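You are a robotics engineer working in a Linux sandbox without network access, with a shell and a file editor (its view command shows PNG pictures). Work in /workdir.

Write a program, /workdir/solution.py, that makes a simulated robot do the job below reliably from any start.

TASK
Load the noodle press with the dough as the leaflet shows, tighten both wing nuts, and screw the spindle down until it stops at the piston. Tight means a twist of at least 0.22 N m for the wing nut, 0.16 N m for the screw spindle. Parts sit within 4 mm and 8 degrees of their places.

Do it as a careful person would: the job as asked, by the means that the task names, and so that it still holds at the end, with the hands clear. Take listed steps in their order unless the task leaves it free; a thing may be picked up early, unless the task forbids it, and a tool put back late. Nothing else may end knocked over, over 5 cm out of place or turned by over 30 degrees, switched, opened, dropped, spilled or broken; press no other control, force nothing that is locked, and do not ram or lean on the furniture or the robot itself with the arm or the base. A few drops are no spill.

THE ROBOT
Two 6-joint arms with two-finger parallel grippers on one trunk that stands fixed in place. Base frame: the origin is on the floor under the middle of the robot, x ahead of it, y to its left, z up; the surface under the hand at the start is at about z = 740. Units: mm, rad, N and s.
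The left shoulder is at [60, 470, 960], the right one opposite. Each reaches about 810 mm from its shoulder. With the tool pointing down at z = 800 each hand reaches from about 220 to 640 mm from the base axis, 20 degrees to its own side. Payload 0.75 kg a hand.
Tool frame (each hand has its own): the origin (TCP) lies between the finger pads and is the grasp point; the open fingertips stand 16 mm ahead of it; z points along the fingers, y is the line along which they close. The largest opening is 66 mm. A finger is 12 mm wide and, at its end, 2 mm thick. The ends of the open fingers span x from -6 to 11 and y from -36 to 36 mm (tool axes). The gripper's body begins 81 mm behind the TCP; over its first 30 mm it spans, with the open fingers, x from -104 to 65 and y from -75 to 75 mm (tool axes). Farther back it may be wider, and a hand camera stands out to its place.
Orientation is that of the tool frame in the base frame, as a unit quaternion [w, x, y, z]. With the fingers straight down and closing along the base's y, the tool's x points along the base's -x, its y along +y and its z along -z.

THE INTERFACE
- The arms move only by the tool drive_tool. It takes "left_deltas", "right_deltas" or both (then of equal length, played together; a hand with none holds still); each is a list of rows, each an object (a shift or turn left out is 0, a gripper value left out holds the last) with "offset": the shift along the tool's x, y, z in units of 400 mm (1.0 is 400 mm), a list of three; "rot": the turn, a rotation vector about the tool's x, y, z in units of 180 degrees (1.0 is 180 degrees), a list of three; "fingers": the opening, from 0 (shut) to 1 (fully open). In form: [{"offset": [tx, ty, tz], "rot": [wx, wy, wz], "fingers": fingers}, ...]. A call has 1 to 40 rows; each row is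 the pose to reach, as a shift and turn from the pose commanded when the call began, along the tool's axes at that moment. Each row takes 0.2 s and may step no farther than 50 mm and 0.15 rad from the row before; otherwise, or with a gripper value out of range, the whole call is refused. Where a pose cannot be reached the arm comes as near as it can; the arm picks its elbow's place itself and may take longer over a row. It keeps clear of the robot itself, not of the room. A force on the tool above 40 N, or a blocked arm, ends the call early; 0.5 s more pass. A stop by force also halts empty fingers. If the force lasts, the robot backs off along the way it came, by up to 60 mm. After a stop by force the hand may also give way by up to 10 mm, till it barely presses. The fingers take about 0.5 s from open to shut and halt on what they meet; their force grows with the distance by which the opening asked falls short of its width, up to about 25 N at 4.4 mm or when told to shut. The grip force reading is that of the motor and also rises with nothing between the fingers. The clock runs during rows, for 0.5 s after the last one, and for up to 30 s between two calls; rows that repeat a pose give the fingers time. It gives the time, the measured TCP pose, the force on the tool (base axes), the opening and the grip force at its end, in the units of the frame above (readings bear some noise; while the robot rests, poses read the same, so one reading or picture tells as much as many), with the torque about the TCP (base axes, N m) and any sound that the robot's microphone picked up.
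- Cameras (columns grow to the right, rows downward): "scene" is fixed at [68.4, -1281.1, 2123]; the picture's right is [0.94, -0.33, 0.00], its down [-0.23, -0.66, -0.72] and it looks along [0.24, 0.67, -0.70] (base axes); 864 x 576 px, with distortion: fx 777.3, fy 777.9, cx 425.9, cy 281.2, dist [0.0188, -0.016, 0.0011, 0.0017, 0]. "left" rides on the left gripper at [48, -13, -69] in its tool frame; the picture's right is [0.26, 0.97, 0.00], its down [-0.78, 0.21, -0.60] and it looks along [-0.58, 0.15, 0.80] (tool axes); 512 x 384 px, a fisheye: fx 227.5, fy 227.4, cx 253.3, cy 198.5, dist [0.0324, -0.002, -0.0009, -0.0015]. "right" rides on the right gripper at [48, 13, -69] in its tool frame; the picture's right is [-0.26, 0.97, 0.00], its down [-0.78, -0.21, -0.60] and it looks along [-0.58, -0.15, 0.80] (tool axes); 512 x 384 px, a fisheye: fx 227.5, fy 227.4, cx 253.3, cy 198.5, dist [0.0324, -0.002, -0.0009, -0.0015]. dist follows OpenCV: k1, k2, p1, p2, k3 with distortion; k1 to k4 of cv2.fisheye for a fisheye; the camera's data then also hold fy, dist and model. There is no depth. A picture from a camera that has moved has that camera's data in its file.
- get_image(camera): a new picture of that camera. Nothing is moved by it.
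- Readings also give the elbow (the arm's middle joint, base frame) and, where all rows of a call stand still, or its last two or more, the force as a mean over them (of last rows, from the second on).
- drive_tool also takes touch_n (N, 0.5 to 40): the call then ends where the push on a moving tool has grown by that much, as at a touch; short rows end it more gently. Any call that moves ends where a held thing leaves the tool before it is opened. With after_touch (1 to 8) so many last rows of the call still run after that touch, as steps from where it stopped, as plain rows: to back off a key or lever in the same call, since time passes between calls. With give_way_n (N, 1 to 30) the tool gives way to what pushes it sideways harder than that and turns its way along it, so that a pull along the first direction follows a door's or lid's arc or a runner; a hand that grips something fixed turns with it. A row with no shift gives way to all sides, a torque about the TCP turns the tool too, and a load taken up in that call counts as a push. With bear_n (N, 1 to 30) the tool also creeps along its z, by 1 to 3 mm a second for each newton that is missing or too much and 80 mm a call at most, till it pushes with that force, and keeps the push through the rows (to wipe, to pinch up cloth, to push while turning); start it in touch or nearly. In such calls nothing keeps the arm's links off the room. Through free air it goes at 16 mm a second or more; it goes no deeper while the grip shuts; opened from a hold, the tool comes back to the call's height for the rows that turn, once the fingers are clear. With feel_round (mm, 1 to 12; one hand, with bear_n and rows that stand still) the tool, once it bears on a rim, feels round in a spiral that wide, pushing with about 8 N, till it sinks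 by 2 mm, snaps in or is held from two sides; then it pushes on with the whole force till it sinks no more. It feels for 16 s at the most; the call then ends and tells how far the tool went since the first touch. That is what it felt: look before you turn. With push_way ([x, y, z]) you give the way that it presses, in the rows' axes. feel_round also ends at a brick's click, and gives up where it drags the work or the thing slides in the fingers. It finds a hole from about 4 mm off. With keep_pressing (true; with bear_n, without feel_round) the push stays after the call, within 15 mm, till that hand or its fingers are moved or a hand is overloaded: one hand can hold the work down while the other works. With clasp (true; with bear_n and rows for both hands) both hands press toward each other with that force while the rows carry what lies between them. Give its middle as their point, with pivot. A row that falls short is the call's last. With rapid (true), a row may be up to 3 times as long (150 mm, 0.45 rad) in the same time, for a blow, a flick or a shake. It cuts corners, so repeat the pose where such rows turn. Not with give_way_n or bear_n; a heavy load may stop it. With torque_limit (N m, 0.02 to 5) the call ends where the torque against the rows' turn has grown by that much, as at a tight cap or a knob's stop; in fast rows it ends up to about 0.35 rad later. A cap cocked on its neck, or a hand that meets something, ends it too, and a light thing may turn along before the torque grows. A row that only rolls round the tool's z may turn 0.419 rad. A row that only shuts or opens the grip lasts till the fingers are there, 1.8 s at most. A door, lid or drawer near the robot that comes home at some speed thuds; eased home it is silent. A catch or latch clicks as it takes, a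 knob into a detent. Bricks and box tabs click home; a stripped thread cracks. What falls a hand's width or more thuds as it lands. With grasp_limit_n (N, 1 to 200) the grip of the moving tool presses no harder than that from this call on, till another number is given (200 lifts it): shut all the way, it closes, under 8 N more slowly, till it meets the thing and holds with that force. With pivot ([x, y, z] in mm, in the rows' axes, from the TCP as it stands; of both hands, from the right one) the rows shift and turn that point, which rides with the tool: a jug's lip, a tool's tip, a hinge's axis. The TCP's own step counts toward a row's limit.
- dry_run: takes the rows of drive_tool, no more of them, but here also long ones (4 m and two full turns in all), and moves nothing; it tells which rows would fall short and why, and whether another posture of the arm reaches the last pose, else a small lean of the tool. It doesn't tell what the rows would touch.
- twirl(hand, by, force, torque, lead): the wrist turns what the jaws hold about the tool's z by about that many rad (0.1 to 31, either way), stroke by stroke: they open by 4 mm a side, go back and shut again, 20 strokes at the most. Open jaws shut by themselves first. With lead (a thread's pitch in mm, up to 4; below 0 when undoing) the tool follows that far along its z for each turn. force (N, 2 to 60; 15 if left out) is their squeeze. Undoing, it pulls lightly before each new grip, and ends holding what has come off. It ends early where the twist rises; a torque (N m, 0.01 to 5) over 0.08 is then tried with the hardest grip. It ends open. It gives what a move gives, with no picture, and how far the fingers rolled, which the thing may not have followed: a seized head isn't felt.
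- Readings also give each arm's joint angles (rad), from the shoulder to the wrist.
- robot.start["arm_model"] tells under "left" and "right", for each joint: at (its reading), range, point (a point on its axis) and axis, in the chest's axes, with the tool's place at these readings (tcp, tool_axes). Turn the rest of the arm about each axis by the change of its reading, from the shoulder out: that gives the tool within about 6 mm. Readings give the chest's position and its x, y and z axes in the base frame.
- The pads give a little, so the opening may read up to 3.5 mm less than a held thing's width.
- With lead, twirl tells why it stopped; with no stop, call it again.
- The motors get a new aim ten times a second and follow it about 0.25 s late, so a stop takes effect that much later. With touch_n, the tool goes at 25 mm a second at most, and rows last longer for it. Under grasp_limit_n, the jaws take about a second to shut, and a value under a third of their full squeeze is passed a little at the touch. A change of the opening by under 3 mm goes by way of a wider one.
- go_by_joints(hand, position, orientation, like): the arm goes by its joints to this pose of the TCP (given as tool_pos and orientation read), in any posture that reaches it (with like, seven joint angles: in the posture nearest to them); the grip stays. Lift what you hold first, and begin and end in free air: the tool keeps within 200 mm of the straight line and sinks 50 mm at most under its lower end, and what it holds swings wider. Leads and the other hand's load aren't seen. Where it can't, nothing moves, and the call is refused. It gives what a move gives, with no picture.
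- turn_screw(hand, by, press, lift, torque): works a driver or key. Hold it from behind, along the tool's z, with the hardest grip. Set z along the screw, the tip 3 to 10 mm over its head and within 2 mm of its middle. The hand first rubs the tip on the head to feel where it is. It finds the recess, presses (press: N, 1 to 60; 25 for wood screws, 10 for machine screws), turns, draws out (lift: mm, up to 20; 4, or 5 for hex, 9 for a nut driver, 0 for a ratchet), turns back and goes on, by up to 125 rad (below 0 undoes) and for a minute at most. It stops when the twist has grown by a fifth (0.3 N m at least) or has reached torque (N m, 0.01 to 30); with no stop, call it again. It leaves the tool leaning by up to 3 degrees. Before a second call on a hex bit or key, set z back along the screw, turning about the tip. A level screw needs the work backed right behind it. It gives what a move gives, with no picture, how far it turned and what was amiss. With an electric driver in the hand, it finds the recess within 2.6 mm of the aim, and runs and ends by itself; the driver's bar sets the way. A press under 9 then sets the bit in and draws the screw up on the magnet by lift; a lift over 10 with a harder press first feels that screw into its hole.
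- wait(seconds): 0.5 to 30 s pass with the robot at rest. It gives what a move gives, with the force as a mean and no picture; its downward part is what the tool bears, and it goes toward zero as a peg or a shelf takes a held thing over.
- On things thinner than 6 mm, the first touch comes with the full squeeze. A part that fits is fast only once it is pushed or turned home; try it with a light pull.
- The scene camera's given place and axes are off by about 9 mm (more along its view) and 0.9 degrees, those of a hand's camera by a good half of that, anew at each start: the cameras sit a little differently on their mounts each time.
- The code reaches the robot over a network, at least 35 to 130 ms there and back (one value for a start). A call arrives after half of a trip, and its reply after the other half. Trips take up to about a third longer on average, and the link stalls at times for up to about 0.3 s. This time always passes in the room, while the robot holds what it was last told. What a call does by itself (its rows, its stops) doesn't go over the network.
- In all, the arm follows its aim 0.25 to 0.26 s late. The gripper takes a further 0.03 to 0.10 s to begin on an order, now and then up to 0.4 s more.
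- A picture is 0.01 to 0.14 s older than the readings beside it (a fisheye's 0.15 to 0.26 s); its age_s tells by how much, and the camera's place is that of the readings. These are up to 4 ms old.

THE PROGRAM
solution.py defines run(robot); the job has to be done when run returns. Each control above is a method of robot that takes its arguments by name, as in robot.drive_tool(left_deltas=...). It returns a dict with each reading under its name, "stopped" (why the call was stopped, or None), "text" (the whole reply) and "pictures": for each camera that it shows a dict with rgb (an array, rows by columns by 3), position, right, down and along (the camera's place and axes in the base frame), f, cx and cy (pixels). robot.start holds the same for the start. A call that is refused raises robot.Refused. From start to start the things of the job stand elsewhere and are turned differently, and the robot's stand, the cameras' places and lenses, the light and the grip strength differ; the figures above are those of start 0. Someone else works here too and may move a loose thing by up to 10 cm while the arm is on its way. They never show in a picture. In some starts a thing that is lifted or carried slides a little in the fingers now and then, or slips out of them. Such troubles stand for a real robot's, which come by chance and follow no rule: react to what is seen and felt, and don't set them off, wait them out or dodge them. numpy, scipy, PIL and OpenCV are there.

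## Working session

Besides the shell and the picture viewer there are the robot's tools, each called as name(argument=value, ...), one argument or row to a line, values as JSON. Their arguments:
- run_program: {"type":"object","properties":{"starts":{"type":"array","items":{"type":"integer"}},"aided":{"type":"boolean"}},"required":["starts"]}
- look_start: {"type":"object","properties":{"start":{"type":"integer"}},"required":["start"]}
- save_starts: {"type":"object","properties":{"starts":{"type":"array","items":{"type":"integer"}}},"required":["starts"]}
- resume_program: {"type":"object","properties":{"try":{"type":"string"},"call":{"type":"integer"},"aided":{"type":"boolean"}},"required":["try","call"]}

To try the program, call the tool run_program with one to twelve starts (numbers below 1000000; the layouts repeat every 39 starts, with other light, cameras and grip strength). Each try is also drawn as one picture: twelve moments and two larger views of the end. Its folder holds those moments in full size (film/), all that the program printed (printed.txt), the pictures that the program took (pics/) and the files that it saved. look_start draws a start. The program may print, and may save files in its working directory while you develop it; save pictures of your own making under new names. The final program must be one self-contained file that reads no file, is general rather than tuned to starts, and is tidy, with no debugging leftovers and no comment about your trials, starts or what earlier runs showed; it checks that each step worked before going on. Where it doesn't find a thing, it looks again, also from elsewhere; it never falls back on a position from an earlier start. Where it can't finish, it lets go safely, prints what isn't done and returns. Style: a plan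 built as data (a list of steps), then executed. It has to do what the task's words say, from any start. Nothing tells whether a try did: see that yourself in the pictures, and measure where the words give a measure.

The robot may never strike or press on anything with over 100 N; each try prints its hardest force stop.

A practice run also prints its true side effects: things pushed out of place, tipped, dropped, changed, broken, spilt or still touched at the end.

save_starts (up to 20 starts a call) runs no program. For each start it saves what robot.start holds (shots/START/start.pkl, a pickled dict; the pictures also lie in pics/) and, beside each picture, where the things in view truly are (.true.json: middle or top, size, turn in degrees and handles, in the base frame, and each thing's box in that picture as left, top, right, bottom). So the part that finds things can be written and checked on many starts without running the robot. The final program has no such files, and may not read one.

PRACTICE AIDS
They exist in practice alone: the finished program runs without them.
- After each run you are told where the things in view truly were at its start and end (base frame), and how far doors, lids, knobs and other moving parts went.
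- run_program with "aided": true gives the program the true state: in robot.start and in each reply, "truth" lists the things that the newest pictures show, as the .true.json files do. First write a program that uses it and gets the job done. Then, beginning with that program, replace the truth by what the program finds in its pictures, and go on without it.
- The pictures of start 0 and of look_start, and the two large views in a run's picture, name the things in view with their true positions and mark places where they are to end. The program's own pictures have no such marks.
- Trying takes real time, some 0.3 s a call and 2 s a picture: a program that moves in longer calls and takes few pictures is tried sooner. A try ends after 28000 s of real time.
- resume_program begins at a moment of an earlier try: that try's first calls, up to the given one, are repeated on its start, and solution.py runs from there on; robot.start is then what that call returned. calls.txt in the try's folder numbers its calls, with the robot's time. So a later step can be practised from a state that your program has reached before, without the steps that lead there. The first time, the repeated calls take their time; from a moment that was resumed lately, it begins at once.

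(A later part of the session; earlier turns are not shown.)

```bash
cd /workdir; cat geo.py
```

```text
import itertools
import math
import numpy as np
import cv2
from scipy.linalg import block_diag
from scipy.spatial.transform import Rotation
from scipy.spatial import ConvexHull
from scipy.ndimage import map_coordinates

X, Y, Z = np.eye(3)
TABLE = 740.0


# ---------------------------------------------------------------- poses

def unit(v):
    v = np.asarray(v, float)
    return v / (np.linalg.norm(v, axis=-1, keepdims=True) + 1e-12)


def turn(vector):
    return Rotation.from_rotvec(vector).as_matrix()


def turn_of(matrix):
    return Rotation.from_matrix(matrix[:3, :3]).as_rotvec()


def frame(place=(0, 0, 0), axes=None):
    pose = np.eye(4)
    pose[:3, 3] = place
    if axes is not None:
        pose[:3, :3] = axes
    return pose


def upright(x, y, z, yaw=0.0):
    return frame((x, y, z), turn(Z * yaw))


def inverse(pose):
    return frame(-pose[:3, :3].T @ pose[:3, 3], pose[:3, :3].T)


def carry(pose, points):
    return np.asarray(points, float) @ pose[:3, :3].T + pose[:3, 3]


def nudge(pose, step):
    """The pose shifted by step[:3] and turned about its origin by step[3:], in the outer axes."""
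    return frame(pose[:3, 3] + step[:3], turn(step[3:]) @ pose[:3, :3])


def gap(pose, other):
    """The step that nudges other to pose."""
    return np.r_[pose[:3, 3] - other[:3, 3], turn_of(pose[:3, :3] @ other[:3, :3].T)]


def yaw_of(pose):
    return math.atan2(pose[1, 0], pose[0, 0])


def wrap(angle, period=2 * math.pi):
    return (angle + period / 2) % period - period / 2


def across(axis):
    u = unit(np.cross(axis, X if abs(axis[0]) < 0.9 else Y))
    return u, np.cross(axis, u)


# ---------------------------------------------------------------- solids

class Tube:
    """A round rod from a to b, with a bore if one is given."""

    def __init__(self, stuff, a, b, radius, bore=0.0, rims=(0, 1), count=None):
        self.stuff, self.a, self.b = stuff, np.array(a, float), np.array(b, float)
        self.radius, self.bore, self.rims = radius, bore, rims
        self.length = np.linalg.norm(self.b - self.a)
        self.axis = (self.b - self.a) / self.length
        self.round, self.long = count or (int(np.clip(2.5 * radius, 16, 60)), int(np.clip(self.length / 3.5, 2, 20)))

    def hit(self, eye, rays):
        start = eye - self.a
        height, climb = start @ self.axis, rays @ self.axis
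        climb = np.where(np.abs(climb) < 1e-9, 1e-9, climb)
        ends = -height / climb, (self.length - height) / climb
        flat = start - height * self.axis
        a, b = np.maximum(1 - climb ** 2, 1e-12), rays @ flat

        def span(radius):
            square = b * b - a * (flat @ flat - radius * radius)
            root = np.sqrt(np.maximum(square, 0))
            return np.where(square > 0, (-b - root) / a, np.inf), np.where(square > 0, (-b + root) / a, -np.inf)

        near, far = span(self.radius)
        near, far = np.maximum(near, np.minimum(*ends)), np.minimum(far, np.maximum(*ends))
        if self.bore:
            enter, leave = span(self.bore)
            near = np.where((near > enter) & (near < leave), leave, near)
        return np.where((near < far) & (near > 0), near, np.inf)

    def outline(self, eye):
        u, v = across(self.axis)
        angles = np.arange(self.round)[:, None] * 2 * math.pi / self.round
        out, along = np.cos(angles) * u + np.sin(angles) * v, np.cos(angles) * v - np.sin(angles) * u
        points, ways = [], []
        for rim in self.rims:
            for radius in (self.radius, self.bore):
                if radius:
                    points.append((self.a, self.b)[rim] + radius * out)
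                    ways.append(along)
        flat = eye - self.a
        flat = flat - (flat @ self.axis) * self.axis
        cosine = min(self.radius / (np.linalg.norm(flat) + 1e-9), 1.0)
        steps = (np.arange(self.long)[:, None] + 0.5) / self.long * self.length * self.axis
        for sign in (-1, 1):
            side = cosine * unit(flat) + sign * math.sqrt(1 - cosine ** 2) * np.cross(self.axis, unit(flat))
            points.append(self.a + steps + self.radius * side)
            ways.append(np.tile(self.axis, (self.long, 1)))
        return np.vstack(points), np.vstack(ways)


class Ball:
    def __init__(self, stuff, centre, radius, count=24):
        self.stuff, self.centre, self.radius, self.count = stuff, np.array(centre, float), radius, count

    def hit(self, eye, rays):
        start = eye - self.centre
        b = rays @ start
        square = b * b - start @ start + self.radius ** 2
        near = -b - np.sqrt(np.maximum(square, 0))
        return np.where((square > 0) & (near > 0), near, np.inf)

    def outline(self, eye):
        distance = np.linalg.norm(eye - self.centre)
        axis, sine = (eye - self.centre) / distance, min(self.radius / distance, 1.0)
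        u = unit(np.cross(axis, [0.3, 0.9, 0.01]))
        v = np.cross(axis, u)
        angles = np.arange(self.count)[:, None] * 2 * math.pi / max(self.count, 1)
        out = np.cos(angles) * u + np.sin(angles) * v
        return self.centre + self.radius * (sine * axis + math.sqrt(1 - sine ** 2) * out), np.cross(axis, out)


class Hull:
    """The convex hull of some corners; lines are the (corner, corner, samples) that show as edges."""

    def __init__(self, stuff, corners, lines=()):
        self.stuff, self.corners = stuff, np.array(corners, float)
        self.faces = np.unique(np.round(ConvexHull(self.corners).equations, 6), axis=0)
        points, ways = [np.zeros((0, 3))], [np.zeros((0, 3))]
        for i, j, count in lines:
            a, b = self.corners[i], self.corners[j]
            points.append(a + (np.arange(count)[:, None] + 0.5) / count * (b - a))
            ways.append(np.tile(unit(b - a), (count, 1)))
        self.points, self.ways = np.vstack(points), np.vstack(ways)

    def hit(self, eye, rays):
        height, climb = self.faces[:, :3] @ eye + self.faces[:, 3], rays @ self.faces[:, :3].T
        reach = -height / np.where(np.abs(climb) < 1e-9, 1e-9, climb)
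        near = np.where(climb < 0, reach, -np.inf).max(axis=1)
        far = np.where(climb >= 0, reach, np.inf).min(axis=1)
        return np.where((near < far) & (near > 0), near, np.inf)

    def outline(self, eye):
        return self.points, self.ways


def box(stuff, low, high, counts=(0, 0, 0)):
    corners = [[(low, high)[k >> axis & 1][axis] for axis in range(3)] for k in range(8)]
    lines = [(k, k | 1 << axis, counts[axis]) for axis in range(3) for k in range(8) if counts[axis] and not k >> axis & 1]
    return Hull(stuff, corners, lines)


def cast(scene, eye, rays):
    """Depth and stuff of what each ray meets first; scene is a list of (solids, pose)."""
    depth, stuff = np.full(len(rays), np.inf), np.zeros(len(rays), int)
    for solids, pose in scene:
        own_eye, own_rays = carry(inverse(pose), eye), rays @ pose[:3, :3]
        for solid in solids:
            reach = solid.hit(own_eye, own_rays)
            stuff = np.where(reach < depth, solid.stuff, stuff)
            depth = np.minimum(depth, reach)
    return depth, stuff


NOTHING, IRON, POST, STEEL, BRASS, DOUGH, WOOD, FINGER, SHINE = range(9)


# ---------------------------------------------------------------- pictures

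class Picture:
    """A camera's picture with its lens; all geometry here is in the camera's own frame."""

    def __init__(self, shot):
        self.rgb = np.asarray(shot['rgb'])
        self.focus, self.middle = np.array([shot['f'], shot.get('fy', shot['f'])]), np.array([shot['cx'], shot['cy']])
        self.lens, self.fisheye = np.array(shot.get('dist', np.zeros(5)), float), shot.get('model') == 'fisheye'
        axes = Rotation.from_matrix(np.column_stack([shot['right'], shot['down'], shot['along']])).as_matrix()
        self.told = frame(shot['position'], axes)
        self.colour = cv2.GaussianBlur(self.rgb.astype(np.float32), (0, 0), 0.6)
        self.height, self.width = self.rgb.shape[:2]

    def pixels(self, points):
        points = np.atleast_2d(points)
        k = self.lens
        if self.fisheye:
            side = np.hypot(points[:, 0], points[:, 1]) + 1e-9
            angle = np.arctan2(side, points[:, 2])
            s = np.minimum(angle, 1.6) ** 2
            flat = points[:, :2] * (angle * (1 + s * (k[0] + s * (k[1] + s * (k[2] + s * k[3])))) / side)[:, None]
        else:
            x, y = (points[:, :2] / np.maximum(points[:, 2:], 1e-6)).T
            s = np.minimum(x * x + y * y, 2.0)
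            grow = 1 + s * (k[0] + s * (k[1] + s * k[4]))
            flat = np.column_stack([x * grow + 2 * k[2] * x * y + k[3] * (s + 2 * x * x),
                                    y * grow + 2 * k[3] * x * y + k[2] * (s + 2 * y * y)])
        return flat * self.focus + self.middle

    def rays(self, pixels):
        pixels = np.atleast_2d(pixels).astype(float)
        flat = (pixels - self.middle) / self.focus
        if not self.fisheye:
            for _ in range(4):
                flat = flat + (pixels - self.pixels(np.column_stack([flat, np.ones(len(flat))]))) / self.focus
            return unit(np.column_stack([flat, np.ones(len(flat))]))
        bent = np.linalg.norm(flat, axis=1) + 1e-9
        angle, k = bent, self.lens
        for _ in range(4):
            s = angle ** 2
            angle = bent / (1 + s * (k[0] + s * (k[1] + s * (k[2] + s * k[3]))))
        return np.column_stack([flat * (np.sin(angle) / bent)[:, None], np.cos(angle)])

    def inside(self, pixels, margin=3):
        good = np.all((pixels > margin) & (pixels < [self.width - 1 - margin, self.height - 1 - margin]), axis=-1)
        if self.fisheye:
            good &= np.linalg.norm(pixels - self.middle, axis=-1) < 250 - margin
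        return good

    def sample(self, pixels):
        flat = pixels.reshape(-1, 2).T[::-1]
        planes = [map_coordinates(self.colour[:, :, c], flat, order=1, mode='nearest') for c in range(3)]
        return np.stack(planes, axis=-1).reshape(pixels.shape[:-1] + (3,))


def outline_of(solids, eye):
    parts = [solid.outline(eye) for solid in solids]
    return np.vstack([p[0] for p in parts]), np.vstack([p[1] for p in parts])


class Edges:
    """The visible edge points of a model at a pose, with what lies on either side of each."""

    def __init__(self, picture, solids, pose, others=()):
        points, ways = outline_of(solids, inverse(pose)[:3, 3])
        seen = carry(pose, points)
        pixels = picture.pixels(seen)
        along = picture.pixels(seen + 0.05 * ways @ pose[:3, :3].T) - pixels
        index = np.flatnonzero(picture.inside(pixels) & (seen[:, 2] > 0))
        points, seen, pixels, along = points[index], seen[index], pixels[index], unit(along[index])
        normals = np.column_stack([-along[:, 1], along[:, 0]])
        scene, distance = [(solids, pose)] + list(others), np.linalg.norm(seen, axis=1)
        probes = np.vstack([pixels + s * normals for s in (-1.5, -0.15, 0.15, 1.5)])
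        depth, stuff = (a.reshape(4, -1) for a in cast(scene, np.zeros(3), picture.rays(probes)))
        near = np.minimum(depth, distance + 400)
        visible = np.maximum(near[1], near[2]) > distance - 0.6
        kink = np.abs(near[0] + near[3] - 2 * distance) > 0.7 * 1.5 * distance / picture.focus[0]
        keep = visible & (kink | (stuff[0] != stuff[3]))
        self.index, self.points, self.pixels, self.normals = index[keep], points[keep], pixels[keep], normals[keep]
        self.behind, self.ahead = stuff[0, keep], stuff[3, keep]
        self.step = (np.abs(near[1] - near[2]) > 2)[keep]


GREY = np.array([0.3, 0.5, 0.2])
YELLOW = np.array([0.6, 0.4, -1.0])
RED = np.array([1.2, -0.8, -0.4])


def contrast_rule(behind, ahead):
    """The colour change expected across an edge from one stuff to another; zero where it may be any."""
    if behind == ahead:
        return np.zeros(3)
    for stuff, colour in ((FINGER, -GREY), (BRASS, YELLOW), (WOOD, RED), (DOUGH, GREY), (SHINE, GREY), (IRON, -GREY)):
        if stuff in (behind, ahead):
            if stuff == IRON and POST in (behind, ahead):
                break
            return colour if stuff == ahead else -colour
    return np.zeros(3)


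RULES = np.array([[contrast_rule(a, b) for b in range(9)] for a in range(9)])


def edge_scores(picture, edges, offsets):
    """How much each place along each edge point's normal looks like that edge, from 0 toward 1."""
    along = edges.normals[:, None, ::-1] * [1, -1]
    line = edges.pixels[:, None] + offsets[None, :, None] * edges.normals[:, None]
    wide = np.concatenate([line[:, :1] - np.array([1.0, 0.5])[:, None] * edges.normals[:, None], line,
                           line[:, -1:] + np.array([0.5, 1.0])[:, None] * edges.normals[:, None]], axis=1)
    colours = sum(picture.sample(wide + k * along) for k in (-1, 0, 1)) / 3
    change = colours[:, 4:] - colours[:, :-4]
    rule = RULES[edges.behind, edges.ahead]
    score = np.where(rule.any(axis=1)[:, None], np.einsum('nsc,nc->ns', change, rule),
                     np.linalg.norm(change, axis=2) / math.sqrt(3))
    level = (colours[:, 2:-2] @ GREY).mean(axis=1, keepdims=True)
    return np.maximum(score, 0) / (0.1 * level + 6) * picture.inside(line, 1)


def match(picture, edges, reach):
    """For each edge point the shift along its normal to the edge in the picture, and how sure that is."""
    offsets = np.arange(-math.ceil(reach) - 0.5, math.ceil(reach) + 0.6, 0.5)
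    score = edge_scores(picture, edges, offsets)
    before, here, after = score[:, :-2], score[:, 1:-1], score[:, 2:]
    merit = np.where((here >= before) & (here > after), here / (1 + here), 0) * np.exp(-(offsets[1:-1] / reach) ** 2)
    rows, best = np.arange(len(score)), merit.argmax(axis=1)
    a, b, c = before[rows, best], here[rows, best], after[rows, best]
    shift = offsets[1:-1][best] + 0.25 * (a - c) / np.minimum(a - 2 * b + c, -1e-9) * (merit[rows, best] > 0)
    return shift, np.where(merit[rows, best] > 0, b * b / (0.25 + b * b), 0)


def fit(picture, solids, pose, spread, others=(), reaches=(6, 4, 3, 2, 2), anchor=None):
    """Refine a model's pose in the camera's frame to the picture's edges.

    spread is a 6 x k matrix whose columns are the steps (as for nudge) that the pose may be off from the anchor,
    one standard deviation each. Gives the pose, the share of edge points that agree, and their information matrix.
    """
    anchor = pose if anchor is None else anchor
    state = np.linalg.lstsq(spread, gap(pose, anchor), rcond=None)[0]
    share, information = 0.0, np.zeros((6, 6))
    for reach in reaches:
        pose = nudge(anchor, spread @ state)
        edges = Edges(picture, solids, pose, others)
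        if len(edges.points) < 8:
            return pose, 0.0, np.zeros((6, 6))
        shift, sure = match(picture, edges, reach)
        slope = slopes(picture, edges, pose)
        lever, step = slope @ spread, np.zeros(len(state))
        for width in (reach, reach / 2, max(reach / 3, 0.7), max(reach / 4, 0.6)):
            weight = sure / (1 + ((shift - lever @ step) / width) ** 2) ** 2 / 1.5 ** 2
            step = np.linalg.solve(lever.T * weight @ lever + np.eye(len(state)), lever.T * weight @ shift - state)
        state = state + step
        share = float(np.mean(sure * (np.abs(shift - lever @ step) < 1.0)))
        information = slope.T * weight @ slope
    return nudge(anchor, spread @ state), share, information


def slopes(picture, edges, pose):
    """How far each edge point moves along its normal, in pixels, for a nudge of the pose."""
    seen = carry(pose, edges.points)
    shift = np.column_stack([np.sum((picture.pixels(seen + 0.01 * axis) - edges.pixels) * edges.normals, axis=1)
                             for axis in (X, Y, Z)]) / 0.01
    return np.hstack([shift, np.cross(seen - pose[:3, 3], shift)])


def search(picture, solids, pose, steps, others=()):
    """Of the pose nudged by each of the steps, the one whose edges agree best with the picture, and how well."""
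    edges = Edges(picture, solids, pose, others)
    if len(edges.points) < 8:
        return pose, 0.0
    pick = np.linspace(0, len(edges.points) - 1, min(len(edges.points), 220)).astype(int)
    arms = edges.points[pick] @ pose[:3, :3].T
    turned = np.einsum('kij,nj->kni', Rotation.from_rotvec(steps[:, 3:]).as_matrix(), arms)
    pixels = picture.pixels((turned + (pose[:3, 3] + steps[:, :3])[:, None]).reshape(-1, 3)).reshape(len(steps), -1, 2)
    good = picture.inside(pixels)
    cols, rows = (np.clip(np.rint(pixels[..., k]).astype(int), 0, n - 1) for k, n in enumerate((picture.width, picture.height)))
    soft = cv2.GaussianBlur(picture.colour, (0, 0), 1.2)
    level = 0.1 * soft @ GREY + 6
    slope_x, slope_y = (cv2.Sobel(soft, cv2.CV_32F, *way) / (2.5 * level[..., None]) for way in ((1, 0), (0, 1)))
    normals, rule = edges.normals[pick].astype(np.float32), RULES[edges.behind, edges.ahead][pick]
    change = slope_x[rows, cols] * normals[:, :1] + slope_y[rows, cols] * normals[:, 1:]
    score = np.where(rule.any(axis=1), np.einsum('knc,nc->kn', change, rule), 0.6 * np.linalg.norm(change, axis=2) / math.sqrt(3))
    merit = np.mean(good * score / (1 + np.abs(score)), axis=1)
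    return nudge(pose, steps[merit.argmax()]), float(merit.max())


def lattice(*ranges):
    """All sums of one step from each range; a range is (six-vector, how far either way, how many values)."""
    steps = np.zeros((1, 6))
    for way, far, count in ranges:
        steps = (steps[:, None] + np.linspace(-far, far, count)[:, None] * way).reshape(-1, 6)
    return steps


def shift_of(way):
    return np.r_[way, 0, 0, 0]


def spin_of(axis):
    return np.r_[0, 0, 0, axis]


def hunt(picture, solids, pose, spread, others=(), budget=9000):
    """Search three standard deviations round a pose, along the ways that show most in the picture; then fit."""
    edges = Edges(picture, solids, pose, others)
    if len(edges.points) < 12:
        return pose, 0.0, np.zeros((6, 6))
    _, sizes, ways = np.linalg.svd(slopes(picture, edges, pose) @ spread / math.sqrt(len(edges.points)), full_matrices=False)
    halves, best = np.floor(2.0 * sizes + 0.3), pose
    while halves.any():
        used = halves.copy()
        while np.prod(2 * used + 1) > budget:
            used = np.floor(used * 0.9)
        steps = lattice(*[(spread @ way, 1.5 * half / size, int(2 * count + 1))
                          for way, size, half, count in zip(ways, sizes, halves, used) if count])
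        best, _ = search(picture, solids, best, steps, others)
        halves = np.where(used < halves, np.ceil(halves / (used + 1)), 0) if np.any(used < halves) else 0 * halves
    return fit(picture, solids, best, 3 * spread, others, (4, 3, 2, 2), pose)
```

```bash
cd /workdir; cat kin.py est.py parts.py
```

```text
from geo import *


# ---------------------------------------------------------------- arms

SIDE = {'left': 1, 'right': -1}
UPPER, FORE, WRIST, CROOK = math.hypot(300, 60), 300.0, 200.0, math.atan2(60, 300)
DOWNWARD = np.diag([-1.0, 1.0, -1.0])


def shoulder(hand):
    return np.array([60.0, 470.0 * SIDE[hand], 960.0])


def about_y(angle):
    c, s = math.cos(angle), math.sin(angle)
    return np.array([[c, 0, s], [0, 1, 0], [-s, 0, c]])


def about_z(angle):
    c, s = math.cos(angle), math.sin(angle)
    return np.array([[c, -s, 0], [s, c, 0], [0, 0, 1]])


def chain(hand, q):
    """The tool's pose at six joint angles, and a point on each joint's axis with that axis."""
    side, base = SIDE[hand], shoulder(hand)
    swing = about_z(-side * q[0])
    elbow = base + UPPER * (swing @ about_y(q[1] + CROOK))[:, 2]
    fore = swing @ about_y(q[1] + q[2])
    wrist = elbow + FORE * fore[:, 2]
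    rolled = fore @ about_z(-side * q[3])
    tool = rolled @ about_y(q[4]) @ about_z(-side * q[5])
    points = np.array([base, base, elbow, wrist, wrist, wrist])
    axes = np.array([-side * Z, swing[:, 1], swing[:, 1], -side * fore[:, 2], rolled[:, 1], -side * tool[:, 2]])
    return frame(wrist + WRIST * tool[:, 2], tool), points, axes


def joints_for(hand, pose):
    """The joint angles that reach the pose with the elbow up and the wrist unflipped, or come nearest to it."""
    side = SIDE[hand]
    reach = pose[:3, 3] - WRIST * pose[:3, 2] - shoulder(hand)
    span = np.linalg.norm(reach)
    heading, slope = math.atan2(reach[1], reach[0]), math.acos(reach[2] / span)
    span = min(max(span, 60.0), UPPER + FORE - 0.5)
    upper = slope - math.acos((UPPER ** 2 + span ** 2 - FORE ** 2) / (2 * UPPER * span))
    fore = upper + math.acos((span ** 2 - UPPER ** 2 - FORE ** 2) / (2 * UPPER * FORE))
    rest = (about_z(heading) @ about_y(fore)).T @ pose[:3, :3]
    return np.array([-side * heading, upper - CROOK, fore - upper + CROOK, -side * math.atan2(rest[1, 2], rest[0, 2]),
                     math.acos(np.clip(rest[2, 2], -1, 1)), -side * math.atan2(rest[2, 1], -rest[2, 0])])


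def stretch(hand, pose):
    return np.linalg.norm(pose[:3, 3] - WRIST * pose[:3, 2] - shoulder(hand))


def bearing(hand, place):
    way = np.asarray(place)[:2] - shoulder(hand)[:2]
    return math.atan2(way[1], way[0])


def pointing(place, yaw, lean=0.0, toward=None):
    """Fingers down with the tool's -x along yaw, then leant so that they point toward that heading."""
    toward = yaw if toward is None else toward
    return frame(place, turn(lean * np.array([math.sin(toward), -math.cos(toward), 0])) @ about_z(yaw) @ DOWNWARD)


def read_pose(reply, hand):
    w, x, y, z = reply[hand + '_orientation']
    return frame(reply[hand + '_tool_pos'], Rotation.from_quat([x, y, z, w]).as_matrix())


def read_joints(reply, hand):
    return np.array(reply[hand + '_joint angles'])[[0, 1, 3, 4, 5, 6]]


def within_reach(hand, pose, far=590.0):
    """The pose, leant about the TCP just as much as the arm needs to reach it."""
    toward = bearing(hand, pose[:3, 3])
    step = np.r_[0, 0, 0, 0.03 * math.sin(toward), -0.03 * math.cos(toward), 0]
    for _ in range(45):
        if stretch(hand, pose) <= far:
            break
        pose = nudge(pose, step)
    return pose
from geo import *
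from kin import *


# ---------------------------------------------------------------- what is where

OFFSET_DOUBT = np.radians([1.5, 0.8, 0.8, 4.0, 1.5, 4.0])
MOUNT_DOUBT = np.array([0.6, 0.6, 1.0, 0.004, 0.004, 0.004])
VIEW_DOUBT = np.array([0.45, 0.45, 0.45, 0.003, 0.003, 0.003])


class View:
    """A hand camera's picture with the arm's readings at that moment."""

    def __init__(self, hand, picture, joints, reading, width):
        self.hand, self.picture, self.joints, self.reading, self.width = hand, picture, joints, reading, width


class Estimate:
    """Least squares over all sightings for each arm's joint offsets and camera mount, and for the poses of things."""

    def __init__(self, mounts):
        self.anchors, self.sightings = [], []
        self.state, self.prior, self.covariance = np.zeros(0), np.zeros(0), np.zeros((0, 0))
        self.offset_slot = {hand: self.add(None, OFFSET_DOUBT) for hand in SIDE}
        self.mount_slot = {hand: self.add(mounts[hand], MOUNT_DOUBT) for hand in SIDE}

    def add(self, anchor, doubt):
        """Take in six more unknowns and give their slot."""
        self.anchors.append(anchor)
        self.state, self.prior = np.r_[self.state, np.zeros(6)], np.r_[self.prior, 1 / np.square(doubt)]
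        self.covariance = block_diag(self.covariance, np.diag(np.square(doubt)))
        return len(self.anchors) - 1

    def pose(self, slot):
        return nudge(self.anchors[slot], self.state.reshape(-1, 6)[slot])

    def offsets(self, hand):
        return self.state.reshape(-1, 6)[self.offset_slot[hand]]

    def mount(self, hand):
        return self.pose(self.mount_slot[hand])

    def tool(self, hand, joints, reading):
        """The true pose of a tool at these readings."""
        return chain(hand, joints + self.offsets(hand))[0] @ inverse(chain(hand, joints)[0]) @ reading

    def camera(self, view):
        return self.tool(view.hand, view.joints, view.reading) @ self.mount(view.hand)

    def linear(self, view, slot):
        """A thing's pose as a view should show it, its slopes to the unknowns, which those are, and the view's own noise."""
        tool = self.tool(view.hand, view.joints, view.reading)
        camera, pose = tool @ self.mount(view.hand), self.pose(slot)
        _, points, axes = chain(view.hand, view.joints + self.offsets(view.hand))

        def shifts(ways):
            return np.hstack([ways, np.zeros((3, 3))])

        def spins(ways, about):
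            return np.hstack([np.cross(ways, pose[:3, 3] - about), ways])

        own = tool[:3, :3].T
        back = block_diag(camera[:3, :3].T, camera[:3, :3].T)
        slope = back @ np.vstack([-spins(axes, points), -shifts(own), -spins(own, camera[:3, 3]), np.eye(6)]).T
        noise = back @ np.vstack([shifts(own), spins(own, tool[:3, 3])]).T * VIEW_DOUBT
        slots = np.array([self.offset_slot[view.hand], self.mount_slot[view.hand], slot])
        return inverse(camera) @ pose, slope, (6 * slots[:, None] + np.arange(6)).ravel(), noise @ noise.T

    def expect(self, view, slot):
        """A thing's pose as a view should show it, and the spread of that (as for fit)."""
        pose, slope, index, noise = self.linear(view, slot)
        return pose, np.linalg.cholesky(slope @ self.covariance[np.ix_(index, index)] @ slope.T + noise)

    def note(self, view, slot, seen, information):
        self.sightings.append((View(view.hand, None, view.joints, view.reading, view.width), slot, seen, information))
        self.solve()

    def solve(self):
        for _ in range(2):
            normal, pull = np.diag(self.prior), -self.prior * self.state
            for view, slot, seen, information in self.sightings:
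                pose, slope, index, noise = self.linear(view, slot)
                miss = gap(seen, pose)
                weight = information @ np.linalg.inv(np.eye(6) + noise @ information)
                if view is not self.sightings[-1][0]:
                    weight = weight / max(1.0, math.sqrt(abs(miss @ weight @ miss) / 12))
                normal[np.ix_(index, index)] += slope.T @ weight @ slope
                pull[index] += slope.T @ weight @ miss
            self.covariance = np.linalg.inv(normal)
            self.state = self.state + self.covariance @ pull
from geo import *
from kin import *


# ---------------------------------------------------------------- shapes, each with its origin under its middle

STUD_SPACING, LEDGE, RING_TOP, SHOULDER, STUD_TOP = 58.0, 84.0, 97.1, 181.0, 208.0


def stand_shape():
    solids = [Tube(IRON, (0, 0, LEDGE), (0, 0, RING_TOP), 39.56, 27.77, rims=(1,), count=(60, 3)),
              Tube(IRON, (0, 0, 77.7), (0, 0, LEDGE), 39.56, 21.5, count=(60, 2))]
    for k in (-1, 1):
        y = k * STUD_SPACING
        solids += [Tube(POST, (0, y, 94.6), (0, y, SHOULDER), 6.95, rims=(1,), count=(16, 16)),
                   Tube(STEEL, (0, y, SHOULDER), (0, y, STUD_TOP), 3.6, rims=(1,), count=(12, 8)),
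                   box(IRON, (-10.5, k * 36, 82.2), (10.5, k * 67.3, 94.6), (4, 6, 2))]
    for k in range(3):
        out = turn(Z * k * 2 * math.pi / 3) @ X
        knee = out * 59.9 + Z * 74.7
        solids += [Ball(IRON, out * 96.7 + Z * 6.8, 14.5), Ball(IRON, knee, 7.1, 0),
                   Tube(IRON, out * 36 + Z * 84.3, knee, 7.1, rims=(), count=(8, 5)),
                   Tube(IRON, knee, out * 96.7 + Z * 13.9, 7.1, rims=(), count=(8, 18))]
    return solids


def bar_shape():
    solids = [Tube(BRASS, (0, 0, 0), (0, 0, 18.6), 12.35, 7.1, rims=(1,), count=(32, 2))]
    for k in (-1, 1):
        solids += [Tube(BRASS, (k * STUD_SPACING, 0, 0), (k * STUD_SPACING, 0, 12.6), 12.86, 4.84, count=(32, 2)),
                   box(BRASS, (k * 7.2, -12.86, 0), (k * 52, 12.86, 12.6), (14, 0, 0))]
    return solids


def nut_shape():
    solids = [Tube(SHINE, (0, 0, 11.7), (0, 0, 11.9), 7.8, 4.0, rims=(1,), count=(24, 0)),
              Tube(STEEL, (0, 0, 0), (0, 0, 11.7), 7.8, 4.0, rims=(), count=(8, 0))]
    for k in (-1, 1):
        outline = ((7.5, 4), (7.5, 13), (13, 23.4), (17, 23.4), (19, 17))
        solids += [Hull(STEEL, [(k * x, y, z) for y in (-1.8, 1.8) for x, z in outline]),
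                   box(SHINE, (k * 13.2, -1.9, 23.5), (k * 17, 1.9, 23.8), (2, 2, 0))]
    return solids


def spindle_shape():
    return [Tube(STEEL, (0, 0, 0), (0, 0, 68), 6.0, rims=(0,), count=(16, 16)),
            Tube(STEEL, (0, 0, 68), (0, 0, 89.6), 9.2, rims=(1,), count=(30, 5)),
            *(Tube(WOOD, (k * 9, 0, 81), (k * 50, 0, 81), 6.4, rims=(1,), count=(16, 20)) for k in (-1, 1))]


def fingers_shape(width):
    solids = []
    for k in (-1, 1):
        corners = [(-0.9, -0.14, 15.3), (9.05, -0.14, 15.3), (-0.9, 1.36, 15.3), (9.05, 1.36, 15.3),
                   (-23.1, 6, -45), (21.55, 6, -45), (-23.1, 22, -45), (21.55, 27.4, -45)]
        inner = width / 2
        solids += [Hull(FINGER, [(x, k * (inner + y), z) for x, y, z in corners], [(0, 1, 8), (0, 4, 30), (3, 7, 30), (1, 3, 1)]),
                   Tube(FINGER, (17.6, k * (inner + 7.1), -50.3), (17.6, k * (inner + 25.4), -50.3), 10.25, count=(40, 10)),
                   box(FINGER, (-22, k * (inner + 8), -85), (22, k * (inner + 24), -52))]
    return solids


SHAPES = {
    'stand': stand_shape(),
    'disc': [Tube(BRASS, (0, 0, 0), (0, 0, 4), 26.5, count=(60, 2))],
    'barrel': [Tube(BRASS, (0, 0, 0), (0, 0, 69.8), 26.8, 24.95, count=(60, 16))],
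    'dough': [Tube(DOUGH, (0, 0, 0), (0, 0, 40.2), 22.1, count=(50, 12))],
    'piston': [Tube(BRASS, (0, 0, 0), (0, 0, 7), 24.1, count=(60, 2)),
               Tube(BRASS, (0, 0, 7), (0, 0, 42.9), 8.9, rims=(1,), count=(24, 10))],
    'bar': bar_shape(),
    'nut': nut_shape(),
    'spindle': spindle_shape(),
    'block': [box(WOOD, (-60.3, -35.3, 0), (60.3, 35.3, 22), (20, 12, 3))],
}


# ---------------------------------------------------------------- room to move

def hand_shape(hand, width):
    """The gripper with its camera and the wrist behind it, as convex solids in the tool's frame."""
    y = -13 * SIDE[hand]
    solids = [solid for solid in fingers_shape(width) if isinstance(solid, Hull)]
    solids += [box(FINGER, (-27, k * (width / 2 + 7), -80), (28, k * (width / 2 + 27), -41)) for k in (-1, 1)]
    return solids + [box(FINGER, low, high) for low, high in (
        ((-25, -75, -105), (25, 75, -76)), ((25, y - 15, -98), (66, y + 15, -72)),
        ((-38, -38, -235), (38, 38, -85)), ((-113, -25, -145), (-35, 25, -97)))]


def skin(solids, pitch=5.0):
    """Points all over the surface of some solids."""
    points = []
    for solid in solids:
        if isinstance(solid, Tube):
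            u, v = across(solid.axis)
            angles = np.linspace(0, 2 * math.pi, max(8, int(2 * math.pi * solid.radius / pitch)), endpoint=False)[:, None]
            ring = solid.radius * (np.cos(angles) * u + np.sin(angles) * v)
            points += [ring + centre for centre in np.linspace(solid.a, solid.b, int(solid.length / pitch) + 2)]
        elif isinstance(solid, Ball):
            points.append(solid.centre + solid.radius * unit(lattice(*[(shift_of(way), 1, 4) for way in (X, Y, Z)])[:, :3]))
        else:
            points += [np.linspace(a, b, int(np.linalg.norm(a - b) / pitch) + 2)
                       for a, b in itertools.combinations(solid.corners, 2)]
    points = np.vstack(points)
    return points[np.unique(np.round(points / (0.4 * pitch)), axis=0, return_index=True)[1]]


def clearance(solids, pose, points):
    """How near any of the points comes to the convex solids at that pose; below zero inside them."""
    points = carry(inverse(pose), points)
    points = points[(points[:, 2] < 45) & (np.abs(points[:, 1]) < 105) & (np.abs(points[:, 0] + 25) < 120)]
    return min([30.0] + [(points @ s.faces[:, :3].T + s.faces[:, 3]).max(axis=1).min() for s in solids if len(points)])


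SKINS = {kind: skin(solids) for kind, solids in SHAPES.items()}
```

```bash
cd /workdir; cat proto.py exp.py dv.py
```

```text
from geo import *
from kin import *
from est import *
from parts import *
import pickle, os, time
np.set_printoptions(precision=2, suppress=True, linewidth=200)
DEG=np.array([1,1,1,57.3,57.3,57.3]); R=math.radians
NAMES={'noodle disc':'disc','press barrel':'barrel','rice dough roll':'dough','piston':'piston','bridge bar':'bar','wing nut':'nut','screw spindle':'spindle','parts block':'block','press stand':'stand'}
def true_pose(t):
    c=t['centre']
    if t['name']=='press stand':
        y=math.radians(t['yaw']+90); return upright(c[0]-24*math.cos(y),c[1]-24*math.sin(y),740,y)
    return upright(c[0],c[1],t['foot_top_z'][0],math.radians(t['yaw']))
BAND=np.array([[-4,0,-14,-3,0,-7],[4,22,0,3,6,7]])/1000.
class Pk(pickle.Pickler):
    def persistent_id(s,o): return o.__name__ if isinstance(o,type) and globals().get(o.__name__) is o and o.__module__==Pk.__module__ else None
class Un(pickle.Unpickler):
    def persistent_load(s,n): return globals()[n]
class P:
    def __init__(s,robot):
        s.r=robot; s.last=robot.start; s.log=[('start',{},robot.start)]; s.n=0; s.loud=True
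        s.cmd={h:read_pose(s.last,h) for h in SIDE}; s.band={h:BAND.copy() for h in SIDE}; s.slot={}; s.held={}
    def keep(s,name):
        d={k:v for k,v in s.__dict__.items() if k not in('r','log')}; Pk(open(name+'.pkl','wb')).dump(d); print('CHECKPOINT',name,'call',s.n)
    def save(s): pickle.dump(s.log,open('log.pkl','wb'))
    def call(s,name,**kw):
        r=getattr(s.r,name)(**kw); s.n+=1
        if 'left_tool_pos' in r: s.last=r
        s.log.append((name,kw,dict(r,cmd=dict(s.cmd)))); return r
    def pose(s,h): return s.E.tool(h,read_joints(s.last,h),read_pose(s.last,h))
    def at(s,n): return s.E.pose(s.slot[n])
    def show(s,h,tag=''):
        r=s.last
        if s.loud: print(f"  #{s.n} {tag}{h[0]} t={r['time']} at {s.pose(h)[:3,3] if hasattr(s,'E') else ''} lag {gap(read_pose(r,h),s.cmd[h])*DEG} F {r[h+'_force']} T {r[h+'_wrist_torque']} w {r[h+'_grip_width']} gf {r[h+'_finger_force']} {r['stopped'] or ''} {r.get('sound','')}")
    def extra(s):
        t=[l for l in s.last['text'].split('\n') if not l.startswith(('left_','right_','chest','time','truth','left joints','right joints'))]
        print('   text:',t)
    def rows(s,h,poses,g=None,**kw):
        T0=s.cmd[h]; rows=[]; q0=read_joints(s.last,h)
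        for k,T in enumerate(poses):
            D=inverse(T0)@T; row=dict(offset=list(D[:3,3]/400),rot=list(turn_of(D)/math.pi))
            if g is not None: row['fingers']=float(g if np.isscalar(g) else g[k])
            rows.append(row)
        s.cmd[h]=poses[-1]
        r=s.call('drive_tool',**{h+'_deltas':rows},**kw)
        if 'commanded pose is now the measured one' in (r['stopped'] or ''): s.cmd[h]=read_pose(r,h)
        s.show(h)
        if r['stopped'] or any(k!='grasp_limit_n' for k in kw): s.extra()
        return r
    def tocmd(s,h,T):
        return chain(h,joints_for(h,T)-s.E.offsets(h))[0] if hasattr(s,'E') else T
    def line(s,h,C,g=None,step=30,astep=.12,hold=0,**kw):
        T0=s.cmd[h]; d=gap(C,T0)
        n=int(max(1,math.ceil(np.linalg.norm(d[:3])/step),math.ceil(np.linalg.norm(d[3:])/astep)))
        return s.rows(h,[nudge(T0,d*k/n) for k in list(range(1,n+1))+[n]*hold],g,**kw)
    def by(s,h,v,**kw): return s.line(h,nudge(s.cmd[h],np.r_[v,0,0,0]),**kw)
    def jmove(s,h,T,g=None,hold=1):
        q0=joints_for(h,s.cmd[h]);q1=joints_for(h,s.tocmd(h,T))
        for n in range(1,80):
            Q=[chain(h,q0+(q1-q0)*k/n)[0] for k in range(n+1)]
            G=np.array([gap(a,b) for a,b in zip(Q,Q[1:])])
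            if np.linalg.norm(G[:,:3],axis=1).max()<40 and np.linalg.norm(G[:,3:],axis=1).max()<.145: break
        Q=Q[1:]+Q[-1:]*hold
        while Q: s.rows(h,Q[:40],g); Q=Q[40:]
    def aim(s,h,T,point=np.zeros(3),fine=False):
        """command that should bring the tool to T, allowing for each joint's play"""
        cur=s.pose(h); q=joints_for(h,read_pose(s.last,h)); c=joints_for(h,s.cmd[h])
        if fine:
            _,pts,ax=chain(h,q+s.E.offsets(h)); p=carry(cur,point)
            J=np.hstack([np.cross(ax,p-pts),ax]).T; e=np.r_[carry(T,point)-p,gap(T,cur)[3:]]
            W=np.array([1,1,.35,22,22,30]); D=np.array([110,150,110,25,25,15])
            d=np.linalg.solve((J.T*W**2)@J+np.diag(D**2.),J.T@(W**2*e))
            stay=np.abs(d)<np.array([.003,.003,.003,0,0,0])
            D=np.where(stay,1e5,D); d=np.linalg.solve((J.T*W**2)@J+np.diag(D**2.),J.T@(W**2*e))
        else:
            d=joints_for(h,T)-joints_for(h,cur); stay=np.abs(d)<.002
        b=s.band[h]; new=np.where(stay,c,q+d-np.where(d>0,b[0],b[1]))
        if fine: new[3:]=c[3:]+.85*d[3:]
        return chain(h,new)[0],q,np.where(stay,0,d),new
    def go(s,h,T,point=np.zeros(3),fine=False,**kw):
        C,q,d,c=s.aim(h,T,point,fine); r=s.line(h,C,**kw)
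        q1=joints_for(h,read_pose(s.last,h)); b=s.band[h]
        if not r['stopped']:
          for j in range(6):
            if d[j]==0 or (fine and j>2): continue
            k=int(d[j]<0); b[k,j]+=.6*(q1[j]-c[j]-b[k,j])
        return r
    def settle(s,h,T,point=np.zeros(3),tol=.6,ztol=1.5,n=8):
        loud=s.loud; s.loud=False; hist=[]
        for k in range(n+1):
            cur=s.pose(h); e=carry(T,point)-carry(cur,point); a=np.linalg.norm(gap(T,cur)[3:]); hist.append((round(float(np.hypot(*e[:2])),1),round(float(e[2]),1),round(a*57.3,1)))
            if (np.hypot(*e[:2])<tol and abs(e[2])<ztol and a<.025) or k==n: break
            s.go(h,T,point,fine=np.linalg.norm(e)<4 and a<.025)
        s.loud=loud; print('  settle',' '.join(f'{a}/{b}/{c}' for a,b,c in hist))
    def grip(s,h,w,**kw): return s.rows(h,[s.cmd[h]]*2,w/66,**kw)
    def view(s,h):
        r=s.call('get_image',camera=h); s.truth=r.get('truth')
        return View(h,Picture(r['pictures'][h]),read_joints(s.last,h),read_pose(s.last,h),s.last[h+'_grip_width'])
    def tell(s,*names):
        for t in s.truth or []:
            if NAMES.get(t['name']) in names: print('   TRUE',t['name'],t['centre'],t['yaw'],'tilt',t['tilt'],t['foot_top_z'])
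    def others(s,v,name):
        cam=inverse(s.E.camera(v)); o=[(fingers_shape(v.width),inverse(s.E.mount(v.hand)))]
        for n in s.slot:
            if n==name: continue
            if v.hand in s.held and s.held[v.hand][0]==n: o.append((SHAPES[n.rstrip('12')],inverse(s.E.mount(v.hand))@s.held[v.hand][1]))
            else: o.append((SHAPES[n.rstrip('12')],cam@s.at(n)))
        return o
    def sight(s,v,name,least=.35):
        T,sp=s.E.expect(v,s.slot[name])
        T2,sh,I=hunt(v.picture,SHAPES[name.rstrip('12')],T,sp,s.others(v,name))
        if sh>least: s.E.note(v,s.slot[name],T2,I)
        print('  sight',name,round(sh,2),gap(T2,T)*DEG,'->',s.at(name)[:3,3],round(yaw_of(s.at(name))*57.3,1))
        return inverse(v.picture.told*0+np.eye(4))@s.E.mount(v.hand)@T2
    def loosen(s,name,doubt=(2,2,.2,.002,.002,.02),pose=None):
        s.slot[name]=s.E.add(s.at(name) if pose is None else pose,doubt)
    def inhand(s,v,doubt=(1.5,.7,1.5,.02,.04,.02)):
        name,G=s.held[v.hand]; M=s.E.mount(v.hand); Rm=M[:3,:3].T
        T2,sh,I=hunt(v.picture,SHAPES[name.rstrip('12')],inverse(M)@G,block_diag(Rm,Rm)@np.diag(doubt),s.others(v,name))
        print('  inhand',name,round(sh,2),gap(M@T2,G)*DEG)
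        if sh>.3: s.held[v.hand]=(name,M@T2)
    def begin(s,truth):
        M={}
        for h in SIDE:
            pic=Picture(s.r.start['pictures'][h]); T=inverse(pic.told)@read_pose(s.last,h); F=fingers_shape(s.last[h+'_grip_width'])
            Tb,m=search(pic,F,T,lattice((shift_of(X),14,15),(shift_of(Y),12,13),(shift_of(Z),16,9)))
            T,sh,_=fit(pic,F,Tb,np.diag([5,5,5,.005,.005,.005]),anchor=T,reaches=(8,6,4,3,2,2)); M[h]=inverse(T); print(h,'mount',sh,M[h][:3,3])
        for h in SIDE: s.jmove(h,park(h))
        s.E=Estimate(M)
        for t in truth:
            n=NAMES.get(t['name'])
            if n=='nut': n='nut2' if 'nut1' in s.slot else 'nut1'
            if n: s.slot[n]=s.E.add(true_pose(t),[.6,.6,.3,.001,.001,.01])
        c=s.at('stand')[:3,3]
        for h in SIDE:
            for da,dist,z,lean in ((0,60,1050,.25),(.5,30,1060,.4),(-.5,100,1030,.2)):
                b=bearing(h,c); T=pointing(np.r_[c[:2]-dist*np.array([math.cos(b+da),math.sin(b+da)]),z],b+da*1.5,lean,b)
                while stretch(h,T)>590: T[:2,3]-=10*np.array([math.cos(b),math.sin(b)])
                s.jmove(h,T); s.sight(s.view(h),'stand')
            s.jmove(h,park(h))
        print('offsets',[s.E.offsets(h)*57.3 for h in SIDE])
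    def pick(s,h,name,grasp,opening,force=200,up=60):
        """grasp(pose of thing)->tool pose"""
        T=grasp(s.at(name)); s.jmove(h,within_reach(h,lifted(T,130)),opening/66); s.go(h,lifted(T,45),hold=1)
        s.sight(s.view(h),name); T=grasp(s.at(name))
        s.go(h,lifted(T,25)); s.settle(h,lifted(T,20),tol=1.2,ztol=3); s.go(h,lifted(T,4),step=10); s.settle(h,T,tol=1,ztol=1)
        G=inverse(s.pose(h))@s.at(name); s.grip(h,0,grasp_limit_n=force); G[1,3]=0; s.held[h]=(name,G)
        T=s.pose(h); s.go(h,lifted(T,5)); s.go(h,lifted(T,30),step=10); s.go(h,within_reach(h,lifted(T,30+up)),hold=1); s.inhand(s.view(h)); s.tell(name.rstrip('12'))
        print('  held at',(s.pose(h)@s.held[h][1])[:3,3],turn_of(s.pose(h)@s.held[h][1])*57.3)
    def carry_to(s,h,goal,above=25,high=1060):
        """goal()->pose of the held thing"""
        T=goal()@inverse(s.held[h][1]); cur=s.pose(h)
        s.jmove(h,within_reach(h,lifted(cur,max(0,T[2,3]+above+20-cur[2,3])))); s.jmove(h,within_reach(h,lifted(T,above+20))); s.go(h,within_reach(h,lifted(T,above),597),hold=1)
    def line_up(s,h,goal,above,ref='stand'):
        v=s.view(h); s.inhand(v,(.7,.4,.7,.01,.02,.01)); s.sight(v,ref)
        G=s.held[h][1]; T=lifted(goal()@inverse(G),above); s.go(h,lifted(T,3)); s.settle(h,T,G[:3,3]); return T
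def lifted(T,z): return nudge(T,np.r_[0,0,z,0,0,0])
def park(h): return pointing((330,SIDE[h]*400,1020),0)
def tip_at(place,yaw,lean,toward,ahead=8):
    """tool pose with the pad's point (4,0,ahead) over the place and the lowest tip corner at its height"""
    T=pointing((0,0,0),yaw,lean,toward); p=T[:3,:3]@[4,0,ahead]
    low=min((T[:3,:3]@[x,0,15.3])[2] for x in (-1,9)); T[:3,3]=np.array(place)-[p[0],p[1],low]; return T
def resume(robot,path):
    d=P(robot); d.__dict__.update(Un(open('/workdir/runs/'+path+'.pkl','rb')).load()); return d
def obstacles(d,*skip): return np.vstack([carry(d.at(n),SKINS[n.rstrip('12')]) for n in d.slot if n not in skip])
def okay(h,T,far=597):
    q=joints_for(h,T); return q is not None and stretch(h,T)<far and abs(q[5])<2.9 and q[4]>.25 and q[4]<2.1 and abs(q[3])<2.9
def room(h,w,T,pts,ups=(0,15,35,60)):
    H=hand_shape(h,w); return min(clearance(H,lifted(T,z),pts) for z in ups)
def best_spin(d,h,w,G,base,skip,spins=range(-180,180,5),up=50):
    pts=obstacles(d,*skip); out=[]
    for a in spins:
        T=base@upright(0,0,0,R(a))@inverse(G)
        if okay(h,T) and okay(h,lifted(T,up),603): out.append((round(room(h,w,T,pts),1),a,round(stretch(h,T))))
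    out.sort(reverse=True); print('  spins',np.array(out[:3]).tolist()); return R(out[0][1])
def best_grasp(d,h,name,height,ahead,w_open,w_free,goal,yaws=None,spins=range(-180,180,10),need=4,up=50):
    O=d.at(name); p1=obstacles(d,name); 
    for lean in range(0,70,5):
        res=[]
        for flip in (0,180):
            picks=[]
            for a in (yaws if yaws is not None else range(-180,180,10)):
                a=R(a)+yaw_of(O); T=tip_at(O[:3,3]+Z*height,a+R(flip),R(lean),a,ahead)
                if okay(h,T) and okay(h,lifted(T,110),603): picks.append((min(room(h,w_open,T,p1),12)-stretch(h,T)/500+1,a,T))
            if not picks: continue
            c,a,T=max(picks,key=lambda p:p[0]); G=inverse(T)@O; places=[]
            for b in spins:
                U=goal@upright(0,0,0,R(b))@inverse(G)
                if okay(h,U) and okay(h,lifted(U,up),603): places.append((room(h,w_free,U,p1),b))
            if places: res.append((min(c,max(places)[0]),a,flip,max(places)[1]))
        if res and max(res)[0]>need:
            c,a,flip,b=max(res); print('  grasp',name,'lean',lean,'flip',flip,'head',round(a*57.3),'spin',b,'room',round(c,1))
            return (lambda O:tip_at(O[:3,3]+Z*height,a+R(flip),R(lean),a,ahead)),R(b)
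def peck(d,h,goal,depth=5,tries=10,sink=2.5,look=True,ref='stand'):
    bias=np.zeros(6); bias[2]=0
    def hop(z,off=np.zeros(2),up=True):
        G=d.held[h][1]; O=nudge(goal(),np.r_[off,z,0,0,0]); C=d.tocmd(h,nudge(O,bias)@inverse(G)); top=max(z+8,6)-z
        d.rows(h,[lifted(C,top*k) for k in ((1,1) if up else ())+(.75,.5,.25,0)]); e=gap(d.pose(h)@G,O); return e
    loud=d.loud; d.loud=False
    e=hop(14); bias-=e
    for k in range(3):
        e=hop(5); bias-=e*(1 if k==0 else .6); print('   rehearse',e*DEG)
        if look and k<2: v=d.view(h); d.inhand(v,(.5,.3,.5,.007,.015,.007)); d.sight(v,ref)
    offs=[(0,0),(0,0)]+[(1.2*math.cos(a),1.2*math.sin(a)) for a in np.arange(6)*R(60)]+[(2.4*math.cos(a),2.4*math.sin(a)) for a in np.arange(12)*R(30)]
    for k in range(tries):
        e=hop(-depth,np.array(offs[k]),up=k>0); print('   peck',np.round(offs[k],1),e*DEG,'z',round(e[2]-depth,1),d.last[h+'_force'])
        if e[2]-depth<-sink: d.loud=loud; return True
        bias[:2]-=.4*e[:2]
    d.loud=loud
def run(robot):
    d=resume(robot,'016_start8/barrel_in')
    try:
        h='left'; d.loud=False
        def where(): print((d.pose(h)@d.held[h][1])[:3,3])
        g,b=best_grasp(d,h,'dough',28,8,60,48,lifted(d.at('stand'),135),need=3)
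        d.pick(h,'dough',g,60); G=d.held[h][1]; d.keep('dough_held'); print(d.last[h+'_grip_width'])
        a=best_spin(d,h,50,G,lifted(d.at('stand'),135),['dough'])
        goal=lambda: d.at('barrel')@upright(0,0,70,a)
        d.carry_to(h,goal,55); d.go(h,lifted(goal()@inverse(G),20),step=15,hold=1)
        peck(d,h,goal,ref='barrel'); d.by(h,-Z*20,step=5); where(); d.view(h); d.tell('dough')
        d.grip(h,52); d.show(h); d.view(h); d.tell('dough','barrel','stand'); d.held.pop(h); d.loosen('dough',pose=lifted(d.at('stand'),87)); d.band[h]=BAND.copy()
        T=d.pose(h); d.go(h,lifted(T,30),step=10); d.jmove(h,within_reach(h,lifted(T,110))); d.view(h); d.jmove(h,park(h)); d.keep('dough_in')
        h='right'
        g,b=best_grasp(d,h,'piston',27,8,40,24,lifted(d.at('stand'),135),need=3)
        d.pick(h,'piston',g,40); G=d.held[h][1]; d.keep('piston_held')
        a=best_spin(d,h,24,G,lifted(d.at('stand'),135),['piston'])
        goal=lambda: d.at('barrel')@upright(0,0,70,a)
        d.carry_to(h,goal,55); d.go(h,lifted(goal()@inverse(G),20),step=15,hold=1)
        peck(d,h,goal,ref='barrel'); d.by(h,-Z*18,step=5); where(); d.view(h); d.tell('piston')
        d.grip(h,26); d.show(h); d.view(h); d.tell('dough','barrel','piston'); d.held.pop(h); d.loosen('piston',pose=lifted(d.at('stand'),132)); d.band[h]=BAND.copy()
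        T=d.pose(h); d.go(h,lifted(T,30),step=10); d.jmove(h,within_reach(h,lifted(T,110))); d.view(h); d.jmove(h,park(h)); d.keep('piston_in')
    finally: d.save()
import json,pickle
from PIL import Image
from geo import *
np.set_printoptions(precision=2, suppress=True, linewidth=200)
def load(path):
    s=json.load(open(path[:-4]+'.json')); s['rgb']=np.array(Image.open(path).convert('RGB')); return Picture(s)
def draw(pic,items,sc=3,crop=None,gamma=0.75):
    im=(255*(pic.rgb/255.)**gamma).astype(np.uint8)
    if crop is None: crop=(0,0,pic.width,pic.height)
    l,t,r,b=[int(v) for v in crop]; l=max(l,0);t=max(t,0)
    im=cv2.resize(im[t:b,l:r],None,fx=sc,fy=sc,interpolation=cv2.INTER_CUBIC).copy()
    for px,col in items:
        for u,v in px:
            cv2.circle(im,(int(((u-l+.5)*sc-.5)*16),int(((v-t+.5)*sc-.5)*16)),20,col,-1,cv2.LINE_AA,4)
    return im
def sheet(ims,cols,path='/workdir/tmp/m.png'):
    h=max(i.shape[0] for i in ims);w=max(i.shape[1] for i in ims)
    W=np.zeros((h*((len(ims)+cols-1)//cols),w*cols,3),np.uint8)
    for k,i in enumerate(ims): W[(k//cols)*h:(k//cols)*h+i.shape[0],(k%cols)*w:(k%cols)*w+i.shape[1]]=i
    Image.fromarray(W).save(path)
def truth(s):
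    th={}
    for c in ['scene','left','right']:
        for x in json.load(open(f'/workdir/shots/{s%39}/pics/000_{c}.true.json'))['things']: th[(x['name'],tuple(x['centre']))]=x
    return list(th.values())
from kin import *
exec(open('/workdir/dev.py').read())
def shots(run):
    """(hand, Picture, last readings, truth things) for each picture of a dev log"""
    out=[]; last=None
    for n,kw,r in pickle.load(open(f'/workdir/runs/{run}/log.pkl','rb')):
        if 'left_tool_pos' in r: last=r
        if n=='get_image': out.append((kw['camera'],Picture(r['pictures'][kw['camera']]),last,r.get('truth')))
    return out
def bundle(p,free,obs,groups,reaches,verbose=True,psd=5.0):
    """obs: (picture, group key, build(p)->solids, others(pose)->scene). groups: key->[anchor, spread, state]"""
    p=dict(p); p0=dict(p); keys=list(groups); off={}; n=len(free)
    for k in keys: off[k]=n; n+=groups[k][1].shape[1]
    for reach in reaches:
        rows=[]; cache={}
        for pic,k,build,others in obs:
            a,sp,st=groups[k]; T=nudge(a,sp@st)
            if build not in cache: cache[build]=[build(p)]+[build({**p,f:p[f]+.02}) for f in free]
            B=cache[build]
            e=Edges(pic,B[0],T,others(T) if others else ())
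            if len(e.points)<8: continue
            sh,sure=match(pic,e,reach); eye=inverse(T)[:3,3]
            J=np.array([np.sum((pic.pixels(carry(T,outline_of(b,eye)[0][e.index]))-e.pixels)*e.normals,1)/.02 for b in B[1:]]).T.reshape(len(sh),len(free))
            rows.append((np.r_[np.arange(len(free)),off[k]+np.arange(len(st))].astype(int),np.hstack([J,slopes(pic,e,T)@sp]),sh,sure))
        x=np.zeros(n); cur=np.r_[[(p[f]-p0[f])/psd**2 for f in free],np.concatenate([groups[k][2] for k in keys])]
        for wd in (reach,reach/2,max(reach/3,.6)):
            H=np.diag(np.r_[[1/psd**2]*len(free),np.ones(n-len(free))]); b=-cur.copy()
            for i,J,sh,sure in rows:
                w=sure/(1+((sh-J@x[i])/wd)**2)**2
                H[np.ix_(i,i)]+=J.T*w@J; b[i]+=J.T*w@sh
            x=np.linalg.solve(H,b)
        for j,f in enumerate(free): p[f]+=x[j]
        for k in keys: groups[k][2]=groups[k][2]+x[off[k]:off[k]+len(groups[k][2])]
        res=np.concatenate([sh-J@x[i] for i,J,sh,s in rows]); su=np.concatenate([r[3] for r in rows])
    if verbose:
        sd=np.sqrt(np.diag(np.linalg.inv(H)))
        print('share',np.mean(su*(abs(res)<1)).round(3),'med',np.median(abs(res)).round(3)); print('dict('+', '.join(f'{f}={p[f]:.2f}' for f in p)+')'); print({f:round(float(s),2) for f,s in zip(free,sd) if s>.3})
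    return p
```

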